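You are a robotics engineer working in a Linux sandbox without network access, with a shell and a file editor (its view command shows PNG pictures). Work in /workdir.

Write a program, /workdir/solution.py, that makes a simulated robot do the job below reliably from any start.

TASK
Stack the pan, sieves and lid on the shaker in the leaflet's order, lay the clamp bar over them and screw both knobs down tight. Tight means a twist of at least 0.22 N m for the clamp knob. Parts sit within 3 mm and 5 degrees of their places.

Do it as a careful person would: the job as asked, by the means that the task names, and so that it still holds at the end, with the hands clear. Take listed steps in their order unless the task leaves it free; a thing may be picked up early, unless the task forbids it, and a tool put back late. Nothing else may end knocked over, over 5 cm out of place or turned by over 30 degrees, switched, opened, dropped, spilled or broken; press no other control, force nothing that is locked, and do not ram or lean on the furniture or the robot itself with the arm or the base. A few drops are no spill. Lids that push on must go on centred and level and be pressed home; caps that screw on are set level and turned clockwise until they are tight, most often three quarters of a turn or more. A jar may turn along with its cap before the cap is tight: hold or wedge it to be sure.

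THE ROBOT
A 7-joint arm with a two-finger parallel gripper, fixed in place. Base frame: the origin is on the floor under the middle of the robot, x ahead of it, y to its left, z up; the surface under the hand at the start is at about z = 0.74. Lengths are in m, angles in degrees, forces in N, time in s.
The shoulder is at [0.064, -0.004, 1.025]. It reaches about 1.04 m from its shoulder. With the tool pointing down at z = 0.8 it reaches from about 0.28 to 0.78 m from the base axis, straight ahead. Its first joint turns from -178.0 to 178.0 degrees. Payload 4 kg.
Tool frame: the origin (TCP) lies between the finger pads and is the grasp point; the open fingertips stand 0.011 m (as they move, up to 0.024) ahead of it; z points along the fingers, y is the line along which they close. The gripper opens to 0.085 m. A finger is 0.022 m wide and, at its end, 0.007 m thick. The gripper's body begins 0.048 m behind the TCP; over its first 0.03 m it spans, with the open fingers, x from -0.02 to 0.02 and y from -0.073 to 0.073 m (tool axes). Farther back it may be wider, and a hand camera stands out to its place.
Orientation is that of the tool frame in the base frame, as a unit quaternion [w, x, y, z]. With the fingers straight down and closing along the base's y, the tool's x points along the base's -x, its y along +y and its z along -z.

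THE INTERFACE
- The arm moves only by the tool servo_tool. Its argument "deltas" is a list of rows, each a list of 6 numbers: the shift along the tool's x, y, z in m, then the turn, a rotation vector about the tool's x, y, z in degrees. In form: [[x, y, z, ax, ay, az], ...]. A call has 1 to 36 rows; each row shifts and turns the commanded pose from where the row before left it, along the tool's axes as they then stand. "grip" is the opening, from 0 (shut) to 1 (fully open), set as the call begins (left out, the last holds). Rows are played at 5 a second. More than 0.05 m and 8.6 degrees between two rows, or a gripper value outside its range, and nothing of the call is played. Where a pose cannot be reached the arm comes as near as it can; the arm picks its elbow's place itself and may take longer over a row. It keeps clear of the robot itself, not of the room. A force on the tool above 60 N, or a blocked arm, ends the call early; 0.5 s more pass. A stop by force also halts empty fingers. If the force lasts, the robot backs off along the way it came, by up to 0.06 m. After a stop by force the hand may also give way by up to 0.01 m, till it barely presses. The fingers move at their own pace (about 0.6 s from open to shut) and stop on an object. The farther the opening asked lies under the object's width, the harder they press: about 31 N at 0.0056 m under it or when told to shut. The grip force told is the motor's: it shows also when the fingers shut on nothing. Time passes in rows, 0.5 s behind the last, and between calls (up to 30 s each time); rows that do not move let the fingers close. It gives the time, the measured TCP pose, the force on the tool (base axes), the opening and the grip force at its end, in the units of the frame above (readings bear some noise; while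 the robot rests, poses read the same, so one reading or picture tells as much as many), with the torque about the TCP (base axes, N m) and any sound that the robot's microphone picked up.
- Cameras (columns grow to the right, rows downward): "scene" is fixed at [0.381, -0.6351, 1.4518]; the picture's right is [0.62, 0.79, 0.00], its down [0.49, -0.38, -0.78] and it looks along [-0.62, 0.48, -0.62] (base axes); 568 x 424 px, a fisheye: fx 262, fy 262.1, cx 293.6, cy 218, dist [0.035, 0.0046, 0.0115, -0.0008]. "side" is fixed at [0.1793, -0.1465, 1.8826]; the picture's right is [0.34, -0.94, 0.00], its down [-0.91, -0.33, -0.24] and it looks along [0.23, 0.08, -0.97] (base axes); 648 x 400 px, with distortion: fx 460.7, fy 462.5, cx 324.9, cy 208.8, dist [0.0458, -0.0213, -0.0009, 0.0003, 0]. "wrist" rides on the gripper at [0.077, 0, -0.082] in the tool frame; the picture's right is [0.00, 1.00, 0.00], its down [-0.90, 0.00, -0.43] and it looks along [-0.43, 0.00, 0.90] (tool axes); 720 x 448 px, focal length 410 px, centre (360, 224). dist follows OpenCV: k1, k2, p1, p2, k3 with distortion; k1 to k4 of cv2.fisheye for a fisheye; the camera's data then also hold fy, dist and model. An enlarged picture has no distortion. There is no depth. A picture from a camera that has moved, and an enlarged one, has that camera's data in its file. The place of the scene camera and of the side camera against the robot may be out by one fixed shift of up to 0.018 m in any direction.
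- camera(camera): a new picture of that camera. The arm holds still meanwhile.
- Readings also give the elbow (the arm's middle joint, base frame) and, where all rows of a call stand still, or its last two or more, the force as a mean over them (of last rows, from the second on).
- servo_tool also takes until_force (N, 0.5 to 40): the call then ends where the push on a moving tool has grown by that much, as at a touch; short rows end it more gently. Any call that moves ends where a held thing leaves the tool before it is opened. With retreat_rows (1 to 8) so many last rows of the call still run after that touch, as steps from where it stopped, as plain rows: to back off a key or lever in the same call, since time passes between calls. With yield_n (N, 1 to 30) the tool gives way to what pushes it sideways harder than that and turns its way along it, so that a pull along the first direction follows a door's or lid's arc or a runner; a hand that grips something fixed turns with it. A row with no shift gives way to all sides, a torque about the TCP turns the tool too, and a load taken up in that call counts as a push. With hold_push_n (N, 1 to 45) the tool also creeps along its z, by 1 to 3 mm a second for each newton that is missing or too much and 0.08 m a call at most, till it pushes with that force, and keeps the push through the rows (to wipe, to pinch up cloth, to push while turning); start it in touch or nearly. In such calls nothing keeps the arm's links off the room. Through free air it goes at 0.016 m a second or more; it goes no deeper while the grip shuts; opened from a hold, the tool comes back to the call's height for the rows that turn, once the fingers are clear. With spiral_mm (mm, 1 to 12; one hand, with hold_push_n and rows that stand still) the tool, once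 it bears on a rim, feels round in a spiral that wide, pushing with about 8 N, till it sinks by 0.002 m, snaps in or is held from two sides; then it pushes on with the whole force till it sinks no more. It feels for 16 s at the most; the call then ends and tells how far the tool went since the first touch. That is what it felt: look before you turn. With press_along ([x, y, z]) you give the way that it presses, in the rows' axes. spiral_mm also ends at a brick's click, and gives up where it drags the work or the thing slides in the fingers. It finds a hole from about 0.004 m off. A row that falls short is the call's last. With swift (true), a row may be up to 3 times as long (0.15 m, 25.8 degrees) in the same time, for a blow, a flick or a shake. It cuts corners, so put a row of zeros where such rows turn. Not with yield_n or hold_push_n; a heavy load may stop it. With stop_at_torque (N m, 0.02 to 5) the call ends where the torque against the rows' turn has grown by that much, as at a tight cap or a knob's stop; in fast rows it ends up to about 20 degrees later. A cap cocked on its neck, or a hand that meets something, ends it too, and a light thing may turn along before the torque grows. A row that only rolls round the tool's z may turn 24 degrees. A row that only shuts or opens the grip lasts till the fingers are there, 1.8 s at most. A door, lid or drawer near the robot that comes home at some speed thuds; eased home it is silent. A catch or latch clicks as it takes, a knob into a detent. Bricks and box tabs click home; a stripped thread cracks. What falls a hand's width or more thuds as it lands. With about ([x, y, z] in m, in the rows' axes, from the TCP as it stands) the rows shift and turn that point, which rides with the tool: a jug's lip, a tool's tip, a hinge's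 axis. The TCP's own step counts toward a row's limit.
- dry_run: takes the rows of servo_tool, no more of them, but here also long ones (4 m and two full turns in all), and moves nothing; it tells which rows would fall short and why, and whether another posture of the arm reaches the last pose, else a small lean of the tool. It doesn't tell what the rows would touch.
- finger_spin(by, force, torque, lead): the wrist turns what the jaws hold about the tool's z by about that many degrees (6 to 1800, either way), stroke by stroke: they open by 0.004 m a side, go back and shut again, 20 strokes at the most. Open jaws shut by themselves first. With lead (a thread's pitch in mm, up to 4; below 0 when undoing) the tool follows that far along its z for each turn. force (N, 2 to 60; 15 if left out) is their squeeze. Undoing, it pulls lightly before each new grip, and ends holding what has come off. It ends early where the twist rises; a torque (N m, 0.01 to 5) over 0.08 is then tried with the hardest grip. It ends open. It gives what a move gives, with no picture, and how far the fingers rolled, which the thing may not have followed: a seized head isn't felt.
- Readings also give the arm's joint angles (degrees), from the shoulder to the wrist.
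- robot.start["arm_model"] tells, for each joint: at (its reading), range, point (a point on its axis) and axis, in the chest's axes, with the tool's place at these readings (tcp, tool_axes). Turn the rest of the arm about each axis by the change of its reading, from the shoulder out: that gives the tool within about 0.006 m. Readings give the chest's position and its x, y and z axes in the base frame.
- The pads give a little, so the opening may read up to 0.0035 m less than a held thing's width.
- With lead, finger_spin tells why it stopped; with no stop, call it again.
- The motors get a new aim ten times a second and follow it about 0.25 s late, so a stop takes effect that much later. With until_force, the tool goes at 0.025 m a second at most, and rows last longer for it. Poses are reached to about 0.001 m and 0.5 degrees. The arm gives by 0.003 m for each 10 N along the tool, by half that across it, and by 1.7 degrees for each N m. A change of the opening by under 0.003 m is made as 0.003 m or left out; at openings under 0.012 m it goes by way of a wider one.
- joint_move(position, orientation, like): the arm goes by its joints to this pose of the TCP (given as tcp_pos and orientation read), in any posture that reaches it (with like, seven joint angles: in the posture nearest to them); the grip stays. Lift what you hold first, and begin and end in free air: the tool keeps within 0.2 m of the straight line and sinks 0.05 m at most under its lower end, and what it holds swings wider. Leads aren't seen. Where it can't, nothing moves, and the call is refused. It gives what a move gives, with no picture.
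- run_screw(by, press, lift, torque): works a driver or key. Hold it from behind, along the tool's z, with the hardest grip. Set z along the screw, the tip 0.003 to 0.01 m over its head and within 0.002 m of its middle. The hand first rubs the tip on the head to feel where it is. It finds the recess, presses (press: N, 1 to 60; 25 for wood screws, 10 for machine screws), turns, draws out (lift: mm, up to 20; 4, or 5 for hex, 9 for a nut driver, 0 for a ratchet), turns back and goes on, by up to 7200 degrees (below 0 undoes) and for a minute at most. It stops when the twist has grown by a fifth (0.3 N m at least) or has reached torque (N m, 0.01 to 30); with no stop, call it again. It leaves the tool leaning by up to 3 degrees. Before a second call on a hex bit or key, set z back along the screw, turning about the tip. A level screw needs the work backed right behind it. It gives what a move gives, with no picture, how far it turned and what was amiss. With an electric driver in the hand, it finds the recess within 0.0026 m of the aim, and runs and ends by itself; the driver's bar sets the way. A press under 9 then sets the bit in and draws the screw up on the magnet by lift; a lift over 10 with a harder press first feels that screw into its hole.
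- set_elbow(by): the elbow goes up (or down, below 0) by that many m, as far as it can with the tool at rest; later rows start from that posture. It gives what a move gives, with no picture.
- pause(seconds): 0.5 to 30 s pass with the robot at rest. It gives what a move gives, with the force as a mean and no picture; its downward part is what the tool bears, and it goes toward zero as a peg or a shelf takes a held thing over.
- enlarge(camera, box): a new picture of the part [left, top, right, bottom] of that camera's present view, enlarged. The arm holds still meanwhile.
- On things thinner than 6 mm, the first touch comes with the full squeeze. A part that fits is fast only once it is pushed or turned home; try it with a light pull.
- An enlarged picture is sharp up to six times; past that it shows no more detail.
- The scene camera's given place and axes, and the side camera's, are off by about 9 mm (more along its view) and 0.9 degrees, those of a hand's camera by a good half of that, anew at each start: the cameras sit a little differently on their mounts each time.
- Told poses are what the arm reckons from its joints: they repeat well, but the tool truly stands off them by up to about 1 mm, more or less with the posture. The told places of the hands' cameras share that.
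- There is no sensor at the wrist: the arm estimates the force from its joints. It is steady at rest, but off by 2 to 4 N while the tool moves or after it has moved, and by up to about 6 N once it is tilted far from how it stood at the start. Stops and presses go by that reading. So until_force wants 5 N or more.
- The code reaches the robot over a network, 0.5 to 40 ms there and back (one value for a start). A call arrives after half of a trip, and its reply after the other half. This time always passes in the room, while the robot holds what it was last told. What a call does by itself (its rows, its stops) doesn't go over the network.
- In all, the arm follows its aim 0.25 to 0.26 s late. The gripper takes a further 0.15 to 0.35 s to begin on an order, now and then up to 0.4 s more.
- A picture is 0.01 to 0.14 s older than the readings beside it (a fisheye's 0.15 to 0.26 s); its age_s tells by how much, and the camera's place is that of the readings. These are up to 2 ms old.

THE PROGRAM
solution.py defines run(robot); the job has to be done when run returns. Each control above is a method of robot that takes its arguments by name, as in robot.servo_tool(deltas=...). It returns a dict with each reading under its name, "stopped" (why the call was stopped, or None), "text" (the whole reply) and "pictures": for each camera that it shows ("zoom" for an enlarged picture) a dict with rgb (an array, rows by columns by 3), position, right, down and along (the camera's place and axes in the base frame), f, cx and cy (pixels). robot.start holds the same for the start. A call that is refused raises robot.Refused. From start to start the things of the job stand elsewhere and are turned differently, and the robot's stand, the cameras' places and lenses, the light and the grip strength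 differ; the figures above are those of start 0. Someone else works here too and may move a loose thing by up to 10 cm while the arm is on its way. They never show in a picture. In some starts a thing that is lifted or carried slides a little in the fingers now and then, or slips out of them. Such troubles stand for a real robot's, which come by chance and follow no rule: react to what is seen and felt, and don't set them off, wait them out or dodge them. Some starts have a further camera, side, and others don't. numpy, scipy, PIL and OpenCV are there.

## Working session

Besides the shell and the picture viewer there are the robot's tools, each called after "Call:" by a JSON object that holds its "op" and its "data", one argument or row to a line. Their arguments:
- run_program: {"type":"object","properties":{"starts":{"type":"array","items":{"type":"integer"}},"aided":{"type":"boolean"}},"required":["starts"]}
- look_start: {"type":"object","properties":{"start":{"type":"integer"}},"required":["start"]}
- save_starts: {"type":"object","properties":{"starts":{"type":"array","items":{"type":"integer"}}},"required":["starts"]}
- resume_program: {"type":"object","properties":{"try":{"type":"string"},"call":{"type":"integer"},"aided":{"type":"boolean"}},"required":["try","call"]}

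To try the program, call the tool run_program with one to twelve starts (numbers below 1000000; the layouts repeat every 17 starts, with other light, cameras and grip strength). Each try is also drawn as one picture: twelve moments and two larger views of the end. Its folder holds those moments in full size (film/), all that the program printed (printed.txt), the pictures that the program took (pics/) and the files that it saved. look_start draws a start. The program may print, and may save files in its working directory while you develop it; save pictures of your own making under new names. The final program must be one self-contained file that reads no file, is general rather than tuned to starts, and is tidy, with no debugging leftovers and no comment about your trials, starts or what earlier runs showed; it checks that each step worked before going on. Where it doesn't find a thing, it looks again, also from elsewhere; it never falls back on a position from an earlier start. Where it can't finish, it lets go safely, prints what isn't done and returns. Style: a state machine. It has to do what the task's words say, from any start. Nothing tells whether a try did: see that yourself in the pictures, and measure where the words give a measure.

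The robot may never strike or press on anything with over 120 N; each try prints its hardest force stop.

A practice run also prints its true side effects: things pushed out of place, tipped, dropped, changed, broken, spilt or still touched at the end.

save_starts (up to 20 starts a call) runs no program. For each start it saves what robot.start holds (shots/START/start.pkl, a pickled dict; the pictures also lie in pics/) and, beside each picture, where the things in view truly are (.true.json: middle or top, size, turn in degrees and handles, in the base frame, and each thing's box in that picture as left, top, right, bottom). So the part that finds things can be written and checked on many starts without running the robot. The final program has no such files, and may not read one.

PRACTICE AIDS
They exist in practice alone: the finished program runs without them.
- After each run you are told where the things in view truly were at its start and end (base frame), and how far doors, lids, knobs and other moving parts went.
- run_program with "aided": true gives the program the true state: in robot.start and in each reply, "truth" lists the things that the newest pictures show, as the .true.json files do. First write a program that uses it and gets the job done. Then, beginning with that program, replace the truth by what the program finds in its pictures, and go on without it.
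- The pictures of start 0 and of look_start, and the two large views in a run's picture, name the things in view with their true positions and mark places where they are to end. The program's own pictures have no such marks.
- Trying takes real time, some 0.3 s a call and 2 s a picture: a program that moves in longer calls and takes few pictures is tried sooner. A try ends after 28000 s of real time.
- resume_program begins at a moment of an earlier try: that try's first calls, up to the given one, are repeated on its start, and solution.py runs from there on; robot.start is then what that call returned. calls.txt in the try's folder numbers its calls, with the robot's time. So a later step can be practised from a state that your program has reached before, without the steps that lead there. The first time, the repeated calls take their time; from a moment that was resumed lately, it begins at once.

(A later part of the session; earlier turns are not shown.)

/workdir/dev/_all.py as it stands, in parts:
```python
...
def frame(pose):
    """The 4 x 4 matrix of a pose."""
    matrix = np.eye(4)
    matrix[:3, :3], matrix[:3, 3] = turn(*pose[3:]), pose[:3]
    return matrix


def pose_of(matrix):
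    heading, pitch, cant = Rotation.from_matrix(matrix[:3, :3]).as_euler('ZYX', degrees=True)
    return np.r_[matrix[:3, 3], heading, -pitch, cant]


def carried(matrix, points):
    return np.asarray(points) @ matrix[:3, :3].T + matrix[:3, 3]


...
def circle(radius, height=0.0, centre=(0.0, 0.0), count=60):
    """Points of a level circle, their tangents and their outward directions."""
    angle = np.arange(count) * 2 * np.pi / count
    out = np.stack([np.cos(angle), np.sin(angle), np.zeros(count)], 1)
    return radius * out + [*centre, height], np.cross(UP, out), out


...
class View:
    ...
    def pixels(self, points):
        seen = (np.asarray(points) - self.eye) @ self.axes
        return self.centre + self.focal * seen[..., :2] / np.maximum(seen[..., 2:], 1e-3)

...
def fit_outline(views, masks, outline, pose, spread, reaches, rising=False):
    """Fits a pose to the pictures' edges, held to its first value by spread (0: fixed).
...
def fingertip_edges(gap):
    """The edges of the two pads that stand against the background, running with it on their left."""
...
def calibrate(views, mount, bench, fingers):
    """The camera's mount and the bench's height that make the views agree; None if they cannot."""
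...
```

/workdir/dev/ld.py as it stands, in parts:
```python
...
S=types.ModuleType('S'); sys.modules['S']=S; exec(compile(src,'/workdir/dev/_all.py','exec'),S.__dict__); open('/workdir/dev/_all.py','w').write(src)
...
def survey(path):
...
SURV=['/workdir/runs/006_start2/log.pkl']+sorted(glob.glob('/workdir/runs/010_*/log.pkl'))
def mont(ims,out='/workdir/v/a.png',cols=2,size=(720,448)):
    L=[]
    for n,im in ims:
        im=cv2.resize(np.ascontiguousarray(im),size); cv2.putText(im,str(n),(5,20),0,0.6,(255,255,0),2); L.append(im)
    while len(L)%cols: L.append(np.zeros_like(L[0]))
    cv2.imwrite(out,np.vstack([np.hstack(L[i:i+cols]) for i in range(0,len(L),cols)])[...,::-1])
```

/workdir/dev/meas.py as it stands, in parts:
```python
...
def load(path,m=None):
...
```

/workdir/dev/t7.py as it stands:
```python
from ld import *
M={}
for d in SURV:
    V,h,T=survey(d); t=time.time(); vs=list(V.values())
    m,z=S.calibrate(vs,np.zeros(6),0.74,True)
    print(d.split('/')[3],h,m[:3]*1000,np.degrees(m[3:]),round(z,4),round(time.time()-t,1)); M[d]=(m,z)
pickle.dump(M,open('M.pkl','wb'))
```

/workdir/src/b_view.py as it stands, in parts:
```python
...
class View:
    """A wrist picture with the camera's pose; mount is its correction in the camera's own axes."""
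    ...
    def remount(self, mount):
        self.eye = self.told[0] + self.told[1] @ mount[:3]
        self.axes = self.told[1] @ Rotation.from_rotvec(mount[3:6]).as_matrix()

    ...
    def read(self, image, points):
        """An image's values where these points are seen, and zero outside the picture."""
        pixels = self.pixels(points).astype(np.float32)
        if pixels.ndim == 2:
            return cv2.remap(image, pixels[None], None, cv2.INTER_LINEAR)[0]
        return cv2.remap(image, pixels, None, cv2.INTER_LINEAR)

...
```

```bash
cd /workdir && cat src/b_view.py && cat dev/ld.py && cat dev/head.py
```

```text
# ---------------------------------------------------------------- pictures

class View:
    """A wrist picture with the camera's pose; mount is its correction in the camera's own axes."""

    def __init__(self, picture, tool, gap, mount):
        self.rgb, self.tool, self.gap = picture['rgb'], tool, gap
        self.focal, self.centre = picture['f'], np.array([picture['cx'], picture['cy']])
        axes = np.array([picture['right'], picture['down'], picture['along']]).T
        self.told = np.array(picture['position']), Rotation.from_matrix(axes).as_matrix()
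        self.tone = cv2.GaussianBlur(np.sqrt(self.rgb.astype(np.float32)), (0, 0), 0.8)
        soft = np.log(cv2.GaussianBlur(self.rgb.astype(np.float32), (0, 0), 1.0) + 6)
        self.hue, self.light = soft[..., ::2] - soft[..., 1:2], soft.mean(2)
        self.remount(mount)

    def remount(self, mount):
        self.eye = self.told[0] + self.told[1] @ mount[:3]
        self.axes = self.told[1] @ Rotation.from_rotvec(mount[3:6]).as_matrix()

    def pixels(self, points):
        seen = (np.asarray(points) - self.eye) @ self.axes
        return self.centre + self.focal * seen[..., :2] / np.maximum(seen[..., 2:], 1e-3)

    def on_level(self, pixels, height):
        """Where the rays through these pixels meet a level plane."""
        flat = (np.asarray(pixels, float) - self.centre) / self.focal
        rays = flat @ self.axes[:, :2].T + self.axes[:, 2]
        return self.eye + rays * ((height - self.eye[2]) / rays[..., 2:])

    def read(self, image, points):
        """An image's values where these points are seen, and zero outside the picture."""
        pixels = self.pixels(points).astype(np.float32)
        if pixels.ndim == 2:
            return cv2.remap(image, pixels[None], None, cv2.INTER_LINEAR)[0]
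        return cv2.remap(image, pixels, None, cv2.INTER_LINEAR)

    def clear_of(self, solids=()):
        """A mask of the pixels that neither the fingers nor these convex solids cover."""
        mask = np.ones(self.rgb.shape[:2], np.float32)
        fingers = [carried(self.tool, solid) for solid in finger_solids(self.gap)]
        for solid in [*fingers, *solids]:
            hull = cv2.convexHull(np.clip(self.pixels(solid), -2e4, 2e4).astype(np.int32))
            cv2.fillConvexPoly(mask, hull, 0)
        return cv2.erode(mask, np.ones((7, 7)), borderValue=0)

    def balance(self, bench_hue):
        """Expresses hue and lightness against the bench's."""
        self.hue = self.hue - bench_hue
        self.bench = (np.linalg.norm(self.hue * [2, 1], axis=2) < 0.17).astype(np.float32)
        lit = self.light[(self.bench > 0) & (self.clear_of() > 0)]
        self.light = self.light - (np.percentile(lit, 60) if lit.size > 5000 else np.percentile(self.light, 70))

    def like(self, hue, spread):
        """From 0 to 1 for each pixel: how near its colour is to this hue."""
        return np.exp(-((self.hue - np.float32(hue)) ** 2).sum(2) / (2 * spread ** 2))


def bench_hue(views):
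    """The commonest warm colour in these pictures."""
    hues = np.concatenate([view.hue[::4, ::4][view.light[::4, ::4] > 4] for view in views])
    warm = hues[hues[:, 0] - hues[:, 1] > np.percentile(hues[:, 0] - hues[:, 1], 60)]
    return np.median(warm, 0).astype(np.float32)


def edge_steps(view, points, tangents, reach):
    """The change of tone across model edges, at offsets of up to reach pixels along their normals."""
    pixels = view.pixels(points)
    along = view.pixels(points + 1e-4 * tangents) - pixels
    along /= np.linalg.norm(along, axis=1, keepdims=True) + 1e-12
    normal = along[:, ::-1] * [1, -1]
    offsets = np.arange(-reach - 1, reach + 1.01, 0.5)
    comb = pixels[:, None] + offsets[:, None] * normal[:, None]
    profile = np.mean([cv2.remap(view.tone, (comb + shift * along[:, None]).astype(np.float32), None,
                                 cv2.INTER_CUBIC, borderMode=cv2.BORDER_REPLICATE) for shift in range(-3, 4)], 0)
    return pixels, normal, offsets[1:-1], profile[:, 2:] - profile[:, :-2]


def find_edges(view, points, tangents, reach, rising=False):
    """The strongest edge near each model point: its pixel, its normal and whether there is one."""
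    pixels, normal, offsets, steps = edge_steps(view, points, tangents, reach)
    strength = steps.mean(2).clip(0) * 1.7 if rising else np.linalg.norm(steps, axis=2)
    peak = (strength[:, 1:-1] >= strength[:, :-2]) & (strength[:, 1:-1] >= strength[:, 2:])
    best = (peak * strength[:, 1:-1] * np.exp(-0.5 * (offsets[1:-1] / reach) ** 2)).argmax(1) + 1
    rows = np.arange(len(best))
    before, top, after = (strength[rows, best + step] for step in (-1, 0, 1))
    offset = offsets[best] + 0.25 * (before - after) / np.minimum(before - 2 * top + after, -1e-6)
    return pixels + offset[:, None] * normal, normal, peak[rows, best - 1] & (top > 0.15)


def fit_outline(views, masks, outline, pose, spread, reaches, rising=False):
    """Fits a pose to the pictures' edges, held to its first value by spread (0: fixed).

    outline(eye) gives the points and tangents of the edges that show from a place in the thing's
    own axes. Returns the pose and the share of those points that lie on an edge.
    """
    first, spread = np.array(pose, float), np.array(spread, float)
    free, pose, share = spread > 0, first.copy(), 0.0
    for reach in reaches:
        matrix, matches, total = frame(pose), [], 0
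        for view, mask in zip(views, masks):
            points, tangents = outline(local(matrix, view.eye))
            shown = view.read(mask, carried(matrix, points)) > 0.9
            if shown.sum() < 4:
                continue
            points, tangents, total = points[shown], tangents[shown], total + shown.sum()
            edge, normal, found = find_edges(view, carried(matrix, points), tangents @ matrix[:3, :3].T, reach, rising)
            matches.append((view, points[found], edge[found], normal[found]))
        if sum(len(match[1]) for match in matches) < 12:
            return first, 0.0

        def misses(steps):
            pose[free] = first[free] + steps * spread[free]
            moved = frame(pose)
            return np.concatenate([((view.pixels(carried(moved, points)) - edge) * normal).sum(1)
                                   for view, points, edge, normal in matches])

        scale = 0.25 + 0.2 * reach

        def cost(steps):
            miss = misses(steps)
            return np.r_[np.sign(miss) * scale * np.sqrt(np.log1p((miss / scale) ** 2)), 0.7 * steps]

        steps = least_squares(cost, (pose - first)[free] / spread[free], diff_step=None, method='lm', max_nfev=200).x
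        share = (np.abs(misses(steps)) < 1.0).sum() / total
    return pose, share


# ---------------------------------------------------------------- calibration

def level_grid(low, high, height, step):
    x, y = np.meshgrid(np.arange(low[0], high[0], step), np.arange(low[1], high[1], step), indexing='ij')
    return np.stack([x, y, np.full_like(x, height)], -1)


def grain_matches(views, bench, search):
    """Pairs of pixels in two views that show the same patch of the bench's grain."""
    step, half = 0.0012, 16
    grid = level_grid((0.1, -0.8), (1.0, 0.6), bench, step)
    grains, usable, matches = [], [], []
    for view in views:
        light = view.read(np.log(view.rgb.mean(2, dtype=np.float32) + 6), grid)
        grains.append(cv2.GaussianBlur(light, (0, 0), 1.0) - cv2.GaussianBlur(light, (0, 0), 5.0))
        bare = view.read(view.bench * (view.light > -0.7), grid)
        usable.append(cv2.blur(bare, (45, 45))[48:-48:28, 48:-48:28] > 0.985)
    for i, j in zip(*np.triu_indices(len(views), 1)):
        pairs = []
        for a, b in np.argwhere(usable[i] & usable[j]) * 28 + 48:
            wide = half + search
            score = cv2.matchTemplate(grains[j][a - wide:a + wide + 1, b - wide:b + wide + 1],
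                                      grains[i][a - half:a + half + 1, b - half:b + half + 1], cv2.TM_CCOEFF_NORMED)
            k, m = np.unravel_index(score.argmax(), score.shape)
            if score[k, m] > 0.7 and 0 < min(k, m) and max(k, m) < 2 * search:
                shift = [at - search + 0.5 * (line[0] - line[2]) / min(line[0] - 2 * line[1] + line[2], -1e-6)
                         for at, line in ((k, score[k - 1:k + 2, m]), (m, score[k, m - 1:m + 2]))]
                pairs.append([views[i].pixels(grid[a, b]), views[j].pixels(grid[a, b] + step * np.r_[shift, 0])])
        if len(pairs) > 3:
            matches.append((views[i], views[j], np.array(pairs)))
    return matches


def fingertip_edges(gap):
    """The edges of the two pads that stand against the background, running with it on their left."""
    tip, edges = -tip_depth(gap), []
    for side in (-1, 1):
        y = side * gap / 2
        ends = [((0.006, y, tip), (-0.006, y, tip)), ((-0.011, y, tip + 0.008), (-0.011, y, tip + 0.024)),
                ((0.0101, y + side * 0.0055, tip + 0.0022), (0.0101, y + side * 0.0015, tip + 0.0022))]
        edges += [segment(*pair[::side], 8) for pair in ends]
    return [np.concatenate(column) for column in zip(*edges)]


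def calibrate(views, mount, bench, fingers):
    """The camera's mount and the bench's height that make the views agree; None if they cannot."""
    def misses(mount, bench):
        for view in views:
            view.remount(mount)
        return np.concatenate([(one.on_level(pairs[:, 0], bench) - other.on_level(pairs[:, 1], bench))[:, :2]
                               for one, other, pairs in matches]).ravel() * 1000

    def solve(function, first):
        return least_squares(function, first, loss='soft_l1', f_scale=0.5, x_scale=1e-3).x

    for search in (30, 4):
        matches = grain_matches(views, bench, search)
        if sum(len(match[2]) for match in matches) < 60:
            return None
        *mount, bench = solve(lambda x: np.r_[misses(x[:6], x[6]), 30 * x[:6]], np.r_[mount, bench])
        mount = np.array(mount)
        misses(mount, bench)
    if fingers:
        view = views[-1]
        own_tone, view.tone = view.tone, np.sort([other.tone for other in views], 0)[len(views) // 2:].mean(0)
        hand, share = fit_outline([view], [np.ones_like(view.light)], lambda eye: fingertip_edges(view.gap),
                                  pose_of(view.tool), [0.002, 0.002, 0.003, 0, 0, 0], (8, 4, 2), rising=True)
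        view.tone = own_tone
        if share > 0.6:
            mount[:3] += (view.tool[:3, 3] - hand[:3]) @ view.told[1]
            bench = solve(lambda x: misses(mount, x[0]), [bench])[0]
    return (mount, bench) if np.median(np.abs(misses(mount, bench))) < 1.5 else None
import sys,glob,pickle,types,numpy as np,cv2,time
np.set_printoptions(suppress=True,precision=4,linewidth=200)
src=''.join(open(f).read() for f in sorted(glob.glob('/workdir/src/*.py')))
S=types.ModuleType('S'); sys.modules['S']=S; exec(compile(src,'/workdir/dev/_all.py','exec'),S.__dict__); open('/workdir/dev/_all.py','w').write(src)
MR=np.array([[0,-0.9026,-0.4305],[1,0,0],[0,-0.4305,0.9026]]); Mp=np.array([0.0769,0,-0.0814])
def mkview(p,gap,mount=np.zeros(6)):
    ax=S.Rotation.from_matrix(np.array([p['right'],p['down'],p['along']]).T).as_matrix()
    R=ax@S.Rotation.from_matrix(MR).as_matrix().T; T=np.eye(4); T[:3,:3]=R@S.TOOL_DOWN; T[:3,3]=np.array(p['position'])-R@Mp
    return S.View(p,T,gap,mount)
def survey(path):
    log=pickle.load(open(path,'rb'))
    V={l[0]:mkview(l[1],l[2]['finger_gap']) for l in log}
    h=S.bench_hue(list(V.values()))
    for v in V.values(): v.balance(h)
    T={}
    for l in log:
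        for t in l[3] or []: T[(t['name'],tuple(t['centre']))]=t
    return V,h,list(T.values())
SURV=['/workdir/runs/006_start2/log.pkl']+sorted(glob.glob('/workdir/runs/010_*/log.pkl'))
def mont(ims,out='/workdir/v/a.png',cols=2,size=(720,448)):
    L=[]
    for n,im in ims:
        im=cv2.resize(np.ascontiguousarray(im),size); cv2.putText(im,str(n),(5,20),0,0.6,(255,255,0),2); L.append(im)
    while len(L)%cols: L.append(np.zeros_like(L[0]))
    cv2.imwrite(out,np.vstack([np.hstack(L[i:i+cols]) for i in range(0,len(L),cols)])[...,::-1])
import numpy as np, pickle
from scipy.spatial.transform import Rotation as Rot
def R_of(q): return Rot.from_quat([q[1],q[2],q[3],q[0]]).as_matrix()
def rz(a): return Rot.from_euler('z',a,degrees=True).as_matrix()
def ry(a): return Rot.from_euler('y',a,degrees=True).as_matrix()
def att(h,l=0): return rz(h)@ry(-l)@np.diag([1.,-1,-1])
def ik(p,R):
    w=np.array(p)-0.3095*R[:,2]-[0.06,0,1.025]
    d=np.linalg.norm(w); a,b=0.4208,0.3143
    q1=np.degrees(np.arctan2(w[1],w[0]))
    q4=np.degrees(np.arccos(np.clip((d*d-a*a-b*b)/(2*a*b),-1,1)))
    q2=np.degrees(np.arctan2(np.hypot(w[0],w[1]),w[2])-np.arctan2(b*np.sin(np.radians(q4)),a+b*np.cos(np.radians(q4))))
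    e=Rot.from_matrix((rz(q1)@ry(q2+q4)).T@R@rz(180)).as_euler('ZYZ',degrees=True)
    return np.array([q1,q2,0,q4,-e[0],e[1],-e[2]])
class A:
    def __init__(s,robot): s.robot=robot; s.r=robot.start; s.log=[]
    def jm(s,p,R):
        q=Rot.from_matrix(R).as_quat()
        try: s.r=s.robot.joint_move(position=list(map(float,p)),orientation=[q[3],q[0],q[1],q[2]],like=ik(p,R).tolist())
        except s.robot.Refused as e: print('REFUSED',e)
        s.say('jm',np.round(p,4),s.r['t'],s.r['tcp_pos'],ik(p,R).round(0),s.r['joint angles'],s.r['stopped'])
    def go(s,p,R,step=0.04,**kw):
        r=s.r; p0=np.array(r['tcp_pos']); R0=R_of(r['orientation'])
        rv=Rot.from_matrix(R0.T@R).as_rotvec(); d=np.array(p)-p0
        n=int(max(1,np.ceil(np.linalg.norm(d)/step),np.ceil(np.degrees(np.linalg.norm(rv))/8)))
        rows=[];Rc=R0
        for i in range(n):
            rows.append(list(Rc.T@d/n)+list(np.degrees(rv)/n)); Rc=Rc@Rot.from_rotvec(rv/n).as_matrix()
        rows+= [[0]*6]*2
        s.r=s.robot.servo_tool(deltas=rows,**kw)
        s.say('go',np.round(p,4),s.r['t'],s.r['tcp_pos'],ik(p,R).round(0),s.r['joint angles'],s.r['contact_force'],s.r['finger_gap'],s.r['stopped'])
    def pic(s,name,cam='wrist',box=None):
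        r=s.robot.camera(camera=cam) if box is None else s.robot.enlarge(camera=cam,box=box)
        p=list(r['pictures'].values())[0]
        s.log.append((name,p,{k:v for k,v in s.r.items() if k!='pictures'},r.get('truth')))
        return p
    def save(s): pickle.dump(s.log,open('log.pkl','wb'))
    def say(s,*a): print(*a,file=open('out.txt','a'))
    def grip(s,g):
        s.r=s.robot.servo_tool(deltas=[[0]*6]*3,grip=g); s.say('grip',s.r['t'],s.r['tcp_pos'],s.r['finger_gap'],s.r['grip_force'],s.r['contact_force'],s.r['stopped'])
```

```bash
cd /workdir && cat dev/t7.py dev/t8.py dev/t6.py solution.py | tail -80; python3 - <<'E'
import pickle
log=pickle.load(open('/workdir/runs/010_start17/log.pkl','rb'))
for l in log: print(l[0], l[2]['tcp_pos'], l[2]['finger_gap'])
for t in log[2][3]: print(t)
E
```

```text
for d in SURV:
    V,h,T=survey(d); t=time.time(); vs=list(V.values())
    m,z=S.calibrate(vs,np.zeros(6),0.74,True)
    print(d.split('/')[3],h,m[:3]*1000,np.degrees(m[3:]),round(z,4),round(time.time()-t,1)); M[d]=(m,z)
pickle.dump(M,open('M.pkl','wb'))
from ld import *
ims=[]
for d in SURV:
    V,h,T=survey(d); vs=list(V.values())
    print(d.split('/')[3],h,[round(float(v.bench.mean()),2) for v in vs],sum(len(m[2]) for m in S.grain_matches(vs,0.74,30)))
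    if len(ims)<6: v=V['v5']; ims.append((d[-20:],v.rgb*(1-0.6*v.bench[...,None]).astype('f4'))); 
mont([(n,i.astype('u1')) for n,i in ims],cols=3,size=(540,336))
from meas import *
import meas,io,contextlib
M=pickle.load(open('M.pkl','rb'))
MR=np.array([[0,-0.9026,-0.4305],[1,0,0],[0,-0.4305,0.9026]]); Mp=np.array([0.0769,0,-0.0814])
out=[]
for d in M:
    m,z=M[d]; V=load(d,m); v=V['v2']
    v.rgb=np.mean(np.sort([w.rgb for w in V.values()],0)[-5:],0)
    g=v.r['finger_gap']/2; P=[];T=[]
    for s in(-1,1):
        for t in np.linspace(0,1,8):
            P+=[[-0.006+0.012*t,s*g,0.011],[0.0103,s*(g+0.002+0.003*t),0.0088],[-0.011,s*g,0.003-0.016*t]]; T+=[[1,0,0],[0,1,0],[0,0,1]]
    P=np.array(P);T=np.array(T,float)
    v.p=Mp+MR@m[:3]; v.R=MR@Rot.from_rotvec(m[3:]).as_matrix()
    with contextlib.redirect_stdout(io.StringIO()):
        x=fit([v],lambda x,v:(P-x,T,np.ones(len(P),bool)),[0,0,0],S=(9,4,2))
    e,n,ok=edges(v,P-x,T,2); r=((v.proj(P-x)-e)*n).sum(1).reshape(2,8,3).mean(1)
    print(d.split('/')[2],x*1000,round((z-0.74)*1000,2),r.ravel().round(2),g); out.append(np.r_[x*1000,(z-0.74)*1000])
out=np.array(out); print(out.mean(0),out.std(0),(out[:,2]-out[:,3]).std())
import numpy as np, pickle
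from scipy.spatial.transform import Rotation as Rot
def R_of(q): return Rot.from_quat([q[1],q[2],q[3],q[0]]).as_matrix()
def rz(a): return Rot.from_euler('z',a,degrees=True).as_matrix()
def ry(a): return Rot.from_euler('y',a,degrees=True).as_matrix()
def att(h,l=0): return rz(h)@ry(-l)@np.diag([1.,-1,-1])
def ik(p,R):
    w=np.array(p)-0.3095*R[:,2]-[0.06,0,1.025]
    d=np.linalg.norm(w); a,b=0.4208,0.3143
    q1=np.degrees(np.arctan2(w[1],w[0]))
    q4=np.degrees(np.arccos(np.clip((d*d-a*a-b*b)/(2*a*b),-1,1)))
    q2=np.degrees(np.arctan2(np.hypot(w[0],w[1]),w[2])-np.arctan2(b*np.sin(np.radians(q4)),a+b*np.cos(np.radians(q4))))
    e=Rot.from_matrix((rz(q1)@ry(q2+q4)).T@R@rz(180)).as_euler('ZYZ',degrees=True)
    return np.array([q1,q2,0,q4,-e[0],e[1],-e[2]])
class A:
    def __init__(s,robot): s.robot=robot; s.r=robot.start; s.log=[]
    def jm(s,p,R):
        q=Rot.from_matrix(R).as_quat()
        try: s.r=s.robot.joint_move(position=list(map(float,p)),orientation=[q[3],q[0],q[1],q[2]],like=ik(p,R).tolist())
        except s.robot.Refused as e: print('REFUSED',e)
        s.say('jm',np.round(p,4),s.r['t'],s.r['tcp_pos'],ik(p,R).round(0),s.r['joint angles'],s.r['stopped'])
    def go(s,p,R,step=0.04,**kw):
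        r=s.r; p0=np.array(r['tcp_pos']); R0=R_of(r['orientation'])
        rv=Rot.from_matrix(R0.T@R).as_rotvec(); d=np.array(p)-p0
        n=int(max(1,np.ceil(np.linalg.norm(d)/step),np.ceil(np.degrees(np.linalg.norm(rv))/8)))
        rows=[];Rc=R0
        for i in range(n):
            rows.append(list(Rc.T@d/n)+list(np.degrees(rv)/n)); Rc=Rc@Rot.from_rotvec(rv/n).as_matrix()
        rows+= [[0]*6]*2
        s.r=s.robot.servo_tool(deltas=rows,**kw)
        s.say('go',np.round(p,4),s.r['t'],s.r['tcp_pos'],ik(p,R).round(0),s.r['joint angles'],s.r['contact_force'],s.r['finger_gap'],s.r['stopped'])
    def pic(s,name,cam='wrist',box=None):
        r=s.robot.camera(camera=cam) if box is None else s.robot.enlarge(camera=cam,box=box)
        p=list(r['pictures'].values())[0]
        s.log.append((name,p,{k:v for k,v in s.r.items() if k!='pictures'},r.get('truth')))
        return p
    def save(s): pickle.dump(s.log,open('log.pkl','wb'))
    def say(s,*a): print(*a,file=open('out.txt','a'))
    def grip(s,g):
        s.r=s.robot.servo_tool(deltas=[[0]*6]*3,grip=g); s.say('grip',s.r['t'],s.r['tcp_pos'],s.r['finger_gap'],s.r['grip_force'],s.r['contact_force'],s.r['stopped'])
def run(robot):
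    a=A(robot)
    a.log.append(('start',robot.start['pictures']['wrist'],{k:v for k,v in robot.start.items() if k!='pictures'},robot.start.get('truth')))
    V=[((0.45,0.22,1.16),0,0),((0.62,0.17,1.17),0,28),((0.62,-0.1,1.17),0,28),((0.58,-0.35,1.17),0,28),((0.45,-0.38,1.16),0,0),((0.47,-0.08,1.16),0,0),
       ((0.5,-0.1,1.10),90,0),((0.5,-0.1,1.10),-90,0)]
    for i,(p,h,l) in enumerate(V):
        if i in (0,7): a.jm(p,att(h,l))
        a.go(p,att(h,l)); a.pic(f'v{i}')
    a.save()
start [0.3364, -0.168, 1.1893] 0.0852
v0 [0.4503, 0.22, 1.1604] 0.0852
v1 [0.6197, 0.1705, 1.1696] 0.0852
v2 [0.6205, -0.1, 1.1682] 0.0852
v3 [0.5797, -0.3496, 1.1701] 0.0852
v4 [0.4505, -0.3798, 1.1602] 0.0852
v5 [0.47, -0.0793, 1.1593] 0.0852
v6 [0.5008, -0.1002, 1.1003] 0.0852
v7 [0.5003, -0.1002, 1.1] 0.0852
{'name': 'catch pan', 'centre': [0.474, 0.138, 0.752], 'size': [0.081, 0.081, 0.025], 'yaw': -76.0, 'tilt': 0, 'foot_top_z': [0.74, 0.765]}
{'name': 'purple sieve', 'centre': [0.291, 0.157, 0.752], 'size': [0.081, 0.081, 0.025], 'yaw': 165.0, 'tilt': 0, 'foot_top_z': [0.74, 0.765]}
{'name': 'blue sieve', 'centre': [0.427, -0.28, 0.752], 'size': [0.081, 0.081, 0.025], 'yaw': -178.0, 'tilt': 0, 'foot_top_z': [0.74, 0.765]}
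{'name': 'green sieve', 'centre': [0.524, 0.349, 0.752], 'size': [0.081, 0.081, 0.025], 'yaw': 147.0, 'tilt': 0, 'foot_top_z': [0.74, 0.765]}
{'name': 'yellow sieve', 'centre': [0.265, -0.241, 0.752], 'size': [0.081, 0.081, 0.025], 'yaw': 42.0, 'tilt': 0, 'foot_top_z': [0.74, 0.765]}
{'name': 'orange sieve', 'centre': [0.302, 0.282, 0.752], 'size': [0.081, 0.081, 0.025], 'yaw': -4.0, 'tilt': 0, 'foot_top_z': [0.74, 0.765]}
{'name': 'red sieve', 'centre': [0.455, -0.453, 0.752], 'size': [0.081, 0.081, 0.025], 'yaw': 48.0, 'tilt': 0, 'foot_top_z': [0.74, 0.765]}
{'name': 'white sieve', 'centre': [0.257, 0.007, 0.752], 'size': [0.081, 0.081, 0.025], 'yaw': 48.0, 'tilt': 0, 'foot_top_z': [0.74, 0.765]}
{'name': 'sieve lid', 'centre': [0.308, -0.462, 0.754], 'size': [0.08, 0.08, 0.028], 'yaw': -167.0, 'tilt': 0, 'foot_top_z': [0.74, 0.768]}
{'name': 'clamp bar', 'centre': [0.663, -0.223, 0.746], 'size': [0.19, 0.032, 0.012], 'yaw': 159.0, 'tilt': 0, 'foot_top_z': [0.74, 0.752]}
{'name': 'clamp knob', 'centre': [0.272, -0.099, 0.75], 'size': [0.034, 0.029, 0.021], 'yaw': -111.0, 'tilt': 0, 'foot_top_z': [0.74, 0.761]}
{'name': 'clamp knob', 'centre': [0.626, -0.021, 0.75], 'size': [0.034, 0.029, 0.021], 'yaw': 107.0, 'tilt': 0, 'foot_top_z': [0.74, 0.761]}
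{'name': 'leaflet', 'centre': [0.74, 0.267, 0.873], 'size': [0.42, 0.193, 0.265], 'yaw': -85.0, 'tilt': 0, 'foot_top_z': [0.74, 1.005]}
```

View /workdir/start0/pics/000_scene.png

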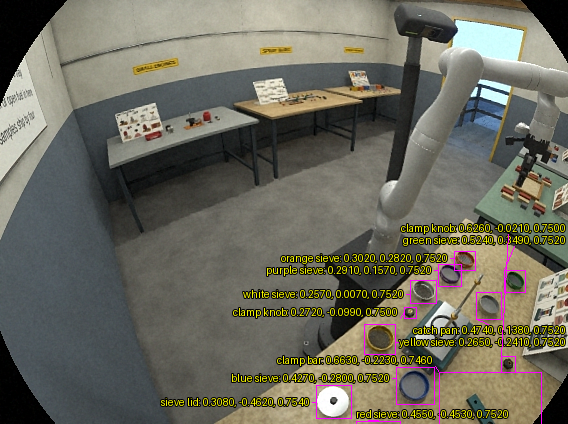

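```bash
cd /workdir/dev && cat > t9.py <<'E'
from ld import *
for d in SURV:
    V,h,T=survey(d); t=time.time(); vs=list(V.values())
    r=S.calibrate(vs,np.zeros(6),0.74,False)
    if r is None: print(d,'None'); continue
    m,z=r
    r2=S.calibrate(vs,np.zeros(6),0.74,True)
    print(d.split('/')[3],h,m[:3]*1000,np.degrees(m[3:]),round(z,4),round(time.time()-t,1), None if r2 is None else ((r2[0]-m)[:3]*1000,round(r2[1],4)))
E
python3 t9.py
```

```text
006_start2 [ 0.1618 -0.344 ] [6.1529 2.9806 4.7954] [ 0.1342 -0.344   0.0341] 0.7419 4.2 (array([-0.4864, -0.7094,  1.1172]), np.float64(0.7403))
010_start17 [ 0.155  -0.3146] [  2.295    3.7894 -19.6009] [ 0.0372 -0.4169  0.2419] 0.7402 4.9 None
010_start18 [ 0.1012 -0.2795] [4.6266 2.8438 9.7229] [-0.7563 -0.0816 -0.3708] 0.7401 4.5 (array([-1.0004, -0.3926,  0.0699]), np.float64(0.7397))
010_start20 [ 0.1466 -0.322 ] [-0.5676 -7.9429  0.8944] [-0.2056  0.0545  0.2532] 0.7391 4.7 (array([-0.6126, -0.0289, -0.6193]), np.float64(0.7394))
010_start21 [ 0.1553 -0.3596] [ 3.8106 -3.79   10.354 ] [ 0.0316 -0.4694  0.0939] 0.739 4.2 (array([-0.984 ,  0.4157, -0.6094]), np.float64(0.7402))
010_start22 [ 0.1844 -0.334 ] [-2.4673  1.6637 -1.0834] [ 0.3488  0.2968 -0.5358] 0.7393 3.9 (array([-0.744 , -0.0267, -0.1905]), np.float64(0.7394))
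010_start23 [ 0.2076 -0.3355] [1.5684 1.5693 2.7067] [ 0.1465 -0.2564  0.6255] 0.7412 4.1 (array([-0.4836, -0.3181,  0.749 ]), np.float64(0.7405))
010_start24 [ 0.1464 -0.3005] [ 1.3668  1.3026 -0.7487] [-0.6024  0.4081 -0.55  ] 0.7393 3.9 (array([-0.3102,  0.1917, -0.7167]), np.float64(0.74))
010_start25 [ 0.1982 -0.3651] [-0.6295  4.313   2.1897] [ 0.1667 -0.4384 -0.1664] 0.7417 4.2 (array([-0.29  , -1.3845,  1.4774]), np.float64(0.7385))
010_start26 [ 0.1511 -0.2975] [0.8145 2.8201 1.1103] [ 0.3155  0.4903 -0.0673] 0.7395 4.0 (array([-0.4252,  0.117 , -0.2729]), np.float64(0.74))
010_start27 [ 0.1605 -0.311 ] [3.674  2.5269 3.9237] [0.4243 0.0639 0.7902] 0.7414 3.9 (array([-0.5046, -0.6539,  1.2853]), np.float64(0.7398))
010_start29 [ 0.1684 -0.3059] [-0.8732 -4.0524  5.7014] [ 0.1216 -0.1203  0.5804] 0.7387 3.7 (array([-0.5967,  0.5278, -0.9215]), np.float64(0.74))
010_start30 [ 0.1713 -0.3561] [ -0.7826  -3.1082 -13.8471] [ 0.0879  0.1388 -0.4445] 0.7416 4.3 (array([-0.124 , -0.5388,  1.4801]), np.float64(0.74))
```

```bash
cd /workdir/dev && cat > t10.py <<'E'
from ld import *
ims=[]
for d in [SURV[1],SURV[8],SURV[2],SURV[12]]:
    V,h,T=survey(d); vs=list(V.values())
    m,z=S.calibrate(vs,np.zeros(6),0.74,False)
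    view=vs[-1]
    view.tone=np.sort([o.tone for o in vs],0)[len(vs)//2:].mean(0)
    hand,share=S.fit_outline([view],[np.ones_like(view.light)],lambda e:S.fingertip_edges(view.gap),S.pose_of(view.tool),[0.002,0.002,0.003,0,0,0],(8,4,2),rising=True)
    print((view.tool[:3,3]-hand[:3])@view.told[1]*1000,share)
    im=cv2.resize((view.tone**2).astype('u1'),None,fx=4,fy=4,interpolation=cv2.INTER_CUBIC)
    P,Tn=S.fingertip_edges(view.gap)
    for pose,c in ((S.pose_of(view.tool),(255,0,0)),(hand,(0,255,0))):
        px=view.pixels(S.carried(S.frame(pose),P))
        for p in px: cv2.circle(im,tuple(((p+0.5)*4-0.5).round().astype(int)),2,c,-1)
    ims.append((d[-20:],np.hstack([im[1000:1700,500:1100],im[1000:1700,1800:2400]])))
mont(ims,size=(720,420))
E
python3 t10.py
```

```text
[-0.5944  0.1232  7.1157] 1.0
[-0.2899 -1.3839  1.4778] 1.0
[-0.9995 -0.3932  0.0709] 1.0
[-0.1246 -0.5381  1.4823] 1.0
```

View /workdir/v/a.png

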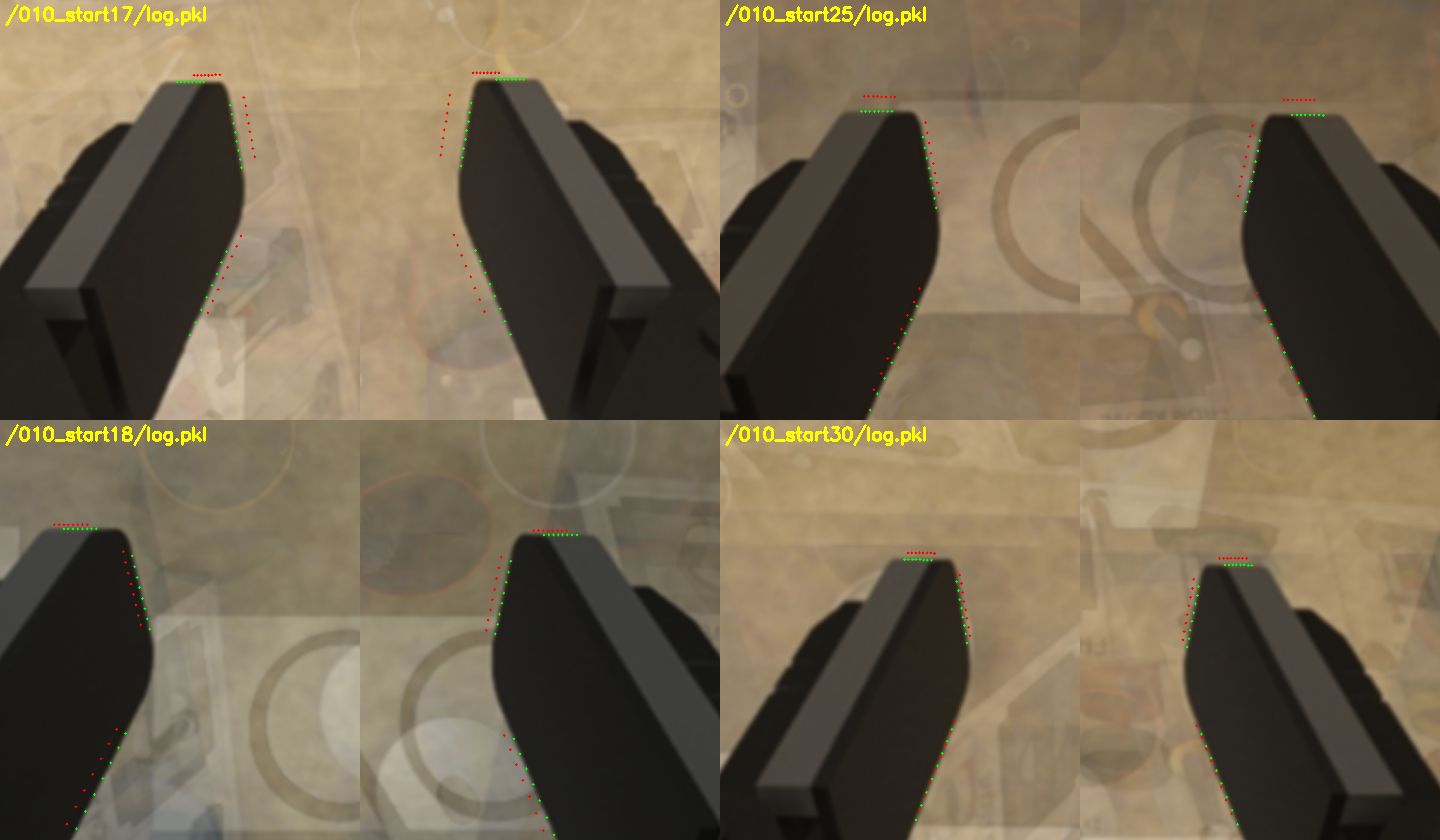

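```bash
cd /workdir/dev && cat > t11.py <<'E'
from ld import *
for d in SURV:
    log=pickle.load(open(d,'rb'))
    n,p,r,_=log[0]
    q=r['orientation']; R=S.Rotation.from_quat([q[1],q[2],q[3],q[0]]).as_matrix()
    ax=np.array([p['right'],p['down'],p['along']]).T
    print(d.split('/')[3],n,R.T@(np.array(p['position'])-r['tcp_pos']),(R.T@ax)[:,2],p['f'],p['cx'],p['cy'],p['rgb'].shape,list(p.keys()) if d==SURV[0] else '')
for i in range(17):
    r=pickle.load(open(f'/workdir/shots/{i}/start.pkl','rb')); p=r['pictures']['wrist']
    q=r['orientation']; R=S.Rotation.from_quat([q[1],q[2],q[3],q[0]]).as_matrix()
    ax=np.array([p['right'],p['down'],p['along']]).T
    print(i,R.T@(np.array(p['position'])-r['tcp_pos']),(R.T@ax)[:,2],p['f'],p['cx'],p['cy'],r['tcp_pos'],r['chest position'],r['joint angles'][-1])
print(r.keys())
E
python3 t11.py
```

```text
006_start2 start [ 0.0768  0.     -0.0814] [-0.4292 -0.0007  0.9033] 409.6 360.0 224.0 (448, 720, 3) ['position', 'right', 'down', 'along', 'f', 'cx', 'cy', 'age_s', 'rgb']
010_start17 start [ 0.0737  0.0002 -0.0751] [-0.4305  0.0002  0.9026] 409.6 360.0 224.0 (448, 720, 3) 
010_start18 start [ 0.0774  0.     -0.0814] [-0.4306 -0.0001  0.9025] 409.6 360.0 224.0 (448, 720, 3) 
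010_start20 start [ 0.0771  0.0002 -0.0816] [-0.4299  0.0001  0.9029] 409.6 360.0 224.0 (448, 720, 3) 
010_start21 start [ 0.0765 -0.0001 -0.0815] [-0.4285 -0.0019  0.9036] 409.6 360.0 224.0 (448, 720, 3) 
010_start22 start [ 0.0771 -0.0003 -0.0813] [-0.4298  0.0011  0.903 ] 409.6 360.0 224.0 (448, 720, 3) 
010_start23 start [ 0.077   0.0006 -0.0812] [-0.4292  0.0016  0.9032] 409.6 360.0 224.0 (448, 720, 3) 
010_start24 start [ 0.0767 -0.0004 -0.0816] [-0.4299  0.0017  0.903 ] 409.6 360.0 224.0 (448, 720, 3) 
010_start25 start [ 0.0771 -0.     -0.0815] [-0.4315 -0.0001  0.9021] 409.6 360.0 224.0 (448, 720, 3) 
010_start26 start [ 0.077   0.0001 -0.0818] [-0.43    0.0007  0.9028] 409.6 360.0 224.0 (448, 720, 3) 
010_start27 start [ 0.0769 -0.0002 -0.0815] [-0.4294 -0.      0.9031] 409.6 360.0 224.0 (448, 720, 3) 
010_start29 start [ 0.0771 -0.0002 -0.0818] [-0.4283  0.0013  0.9037] 409.6 360.0 224.0 (448, 720, 3) 
010_start30 start [ 0.0766  0.     -0.0811] [-0.43    0.001   0.9029] 409.6 360.0 224.0 (448, 720, 3) 
0 [ 0.0769  0.0004 -0.0814] [-0.4312  0.0002  0.9023] 409.6 360.0 224.0 [0.357, 0.2898, 1.1479] [-0.0001, 0.0001, 1.0248] 135.7
1 [ 0.0767  0.0001 -0.0811] [-0.431  -0.0002  0.9024] 409.6 360.0 224.0 [0.3234, 0.2666, 1.1073] [-0.0001, -0.0001, 1.0247] 134.7
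2 [ 0.0768  0.     -0.0814] [-0.4292 -0.0007  0.9033] 409.6 360.0 224.0 [0.4484, 0.101, 1.1288] [-0.0, 0.0001, 1.0247] 149.1
3 [ 0.077  -0.     -0.0813] [-0.4307 -0.0003  0.9026] 409.6 360.0 224.0 [0.4353, 0.0175, 1.1055] [0.0, 0.0001, 1.0248] 142.7
4 [ 0.0766 -0.0004 -0.0813] [-0.4302 -0.0003  0.9027] 409.6 360.0 224.0 [0.3747, 0.0319, 1.188] [-0.0001, 0.0001, 1.0247] 141.9
5 [ 0.0771 -0.0001 -0.0814] [-0.4303  0.      0.9026] 409.6 360.0 224.0 [0.3557, -0.1222, 1.1574] [-0.0, -0.0, 1.025] -157.2
6 [ 0.0766 -0.0002 -0.0814] [-0.4294  0.      0.9031] 409.6 360.0 224.0 [0.2457, -0.2849, 1.1622] [-0.0001, 0.0001, 1.0247] -122.9
7 [ 0.0772 -0.0003 -0.0814] [-0.4295  0.001   0.9031] 409.6 360.0 224.0 [0.3605, -0.2851, 1.155] [-0.0, 0.0001, 1.0248] -132.8
8 [ 0.0771 -0.0001 -0.0816] [-0.4309 -0.0003  0.9023] 409.6 360.0 224.0 [0.4403, -0.1329, 1.1315] [-0.0, -0.0002, 1.0247] -153.8
9 [ 0.0772 -0.0003 -0.0812] [-0.4328  0.0011  0.9016] 409.6 360.0 224.0 [0.3561, -0.29, 1.1576] [-0.0001, -0.0001, 1.0249] -131.9
10 [ 0.0766  0.0001 -0.0812] [-0.4323 -0.0011  0.9017] 409.6 360.0 224.0 [0.374, 0.0348, 1.1575] [-0.0003, 0.0001, 1.0247] 138.1
11 [ 0.0772 -0.0005 -0.0812] [-0.4302 -0.0003  0.9027] 409.6 360.0 224.0 [0.4497, -0.0939, 1.1242] [0.0, -0.0, 1.0247] -159.2
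12 [ 0.0766 -0.0003 -0.0815] [-0.4298  0.0015  0.9029] 409.6 360.0 224.0 [0.4574, -0.0467, 1.12] [-0.0001, 0.0, 1.0249] -137.1
13 [ 0.077  -0.0004 -0.0814] [-0.4301 -0.0007  0.9027] 409.6 360.0 224.0 [0.4548, 0.0673, 1.0991] [0.0001, 0.0, 1.0249] 150.9
14 [ 0.0771 -0.0003 -0.0815] [-0.431  -0.0004  0.9024] 409.6 360.0 224.0 [0.3736, 0.2685, 1.159] [0.0001, -0.0, 1.0248] 139.6
15 [ 0.0771  0.0004 -0.0815] [-0.4295  0.      0.9031] 409.6 360.0 224.0 [0.3508, 0.1359, 1.1401] [0.0001, -0.0001, 1.0248] 154.6
16 [ 0.0768 -0.0003 -0.0814] [-0.4308 -0.0004  0.9024] 409.6 360.0 224.0 [0.4229, -0.1803, 1.1436] [-0.0001, -0.0001, 1.0246] -148.0
dict_keys(['stopped', 'text', 't', 'tcp_pos', 'orientation', 'contact_force', 'torque', 'finger_gap', 'grip_force', 'joint angles', 'elbow', 'chest position', 'chest axes', 'pictures', 'arm_model'])
```

```bash
cd /workdir/dev && python3 - <<'E'
import re
s=open('ld.py').read()
a=s.index('MR='); b=s.index('def survey')
s=s[:a]+'''def toolof(r):
    q=r['orientation']; T=np.eye(4); T[:3,:3]=S.Rotation.from_quat([q[1],q[2],q[3],q[0]]).as_matrix()@S.TOOL_DOWN; T[:3,3]=r['tcp_pos']; return T
def mkview(p,r,mount=np.zeros(6)):
    return S.View(p,toolof(r),r['finger_gap'],mount)
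'''+s[b:]
s=s.replace("mkview(l[1],l[2]['finger_gap'])","mkview(l[1],l[2])")
s+='''
def calibrated(path):
    V,h,T=survey(path); m,z=pickle.load(open('/workdir/dev/M2.pkl','rb'))[path]
    for v in V.values(): v.remount(m)
    return V,z,T
'''
open('ld.py','w').write(s)
s=open('../src/b_view.py').read()
s=s.replace("""            mount[:3] += (view.tool[:3, 3] - hand[:3]) @ view.told[1]
""","""            told = np.median([(other.tool[:3, 3] - other.told[0]) @ other.told[1] for other in views], 0)
            mount[:3] += told - (hand[:3] - view.told[0]) @ view.told[1]
""")
open('../src/b_view.py','w').write(s)
E
cat > t7.py <<'E'
from ld import *
M={};ims=[]
for d in SURV:
    V,h,T=survey(d); t=time.time(); vs=list(V.values())
    m0,z0=S.calibrate(vs,np.zeros(6),0.74,False)
    m,z=S.calibrate(vs,np.zeros(6),0.74,True)
    print(d.split('/')[3],m[:3]*1000,(m-m0)[:3]*1000,round(z0,4),round(z,4),round(time.time()-t,1)); M[d]=(m,z)
    if len(ims)<6: ims.append((d[-20:],V['v1'].rgb))
pickle.dump(M,open('M2.pkl','wb'))
mont(ims)
E
python3 t7.py
```

```text
006_start2 [5.7318 2.2421 5.912 ] [-0.4211 -0.7384  1.1166] 0.7419 0.7402 5.3
010_start17 [  1.9438   4.0223 -19.1413] [-0.3511  0.2329  0.4596] 0.7402 0.7405 6.1
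010_start18 [3.6841 2.3868 9.8486] [-0.9426 -0.4569  0.1256] 0.7401 0.7396 5.5
010_start20 [-0.9945 -7.857   0.3332] [-0.4269  0.0859 -0.5611] 0.7391 0.7396 4.6
010_start21 [ 2.7333 -3.2406  9.8059] [-1.0774  0.5494 -0.5481] 0.739 0.7405 4.8
010_start22 [-3.2122  1.6114 -1.2612] [-0.7449 -0.0523 -0.1778] 0.7393 0.7393 4.6
010_start23 [1.3912 1.2613 3.3862] [-0.1772 -0.3081  0.6795] 0.7412 0.7404 4.7
010_start24 [ 0.7577  1.4484 -1.4277] [-0.609   0.1458 -0.6791] 0.7393 0.7399 4.5
010_start25 [-0.6855  2.8659  3.6409] [-0.056  -1.4472  1.4512] 0.7417 0.7384 5.0
010_start26 [0.5623 2.9139 0.9519] [-0.2522  0.0937 -0.1584] 0.7395 0.7398 4.8
010_start27 [2.9477 1.5683 5.3266] [-0.7263 -0.9586  1.403 ] 0.7414 0.7393 4.1
010_start29 [-1.3929 -3.7241  4.7707] [-0.5197  0.3283 -0.9307] 0.7387 0.7396 4.7
010_start30 [ -0.8488  -3.5154 -12.7834] [-0.0663 -0.4072  1.0637] 0.7416 0.7404 6.4
```

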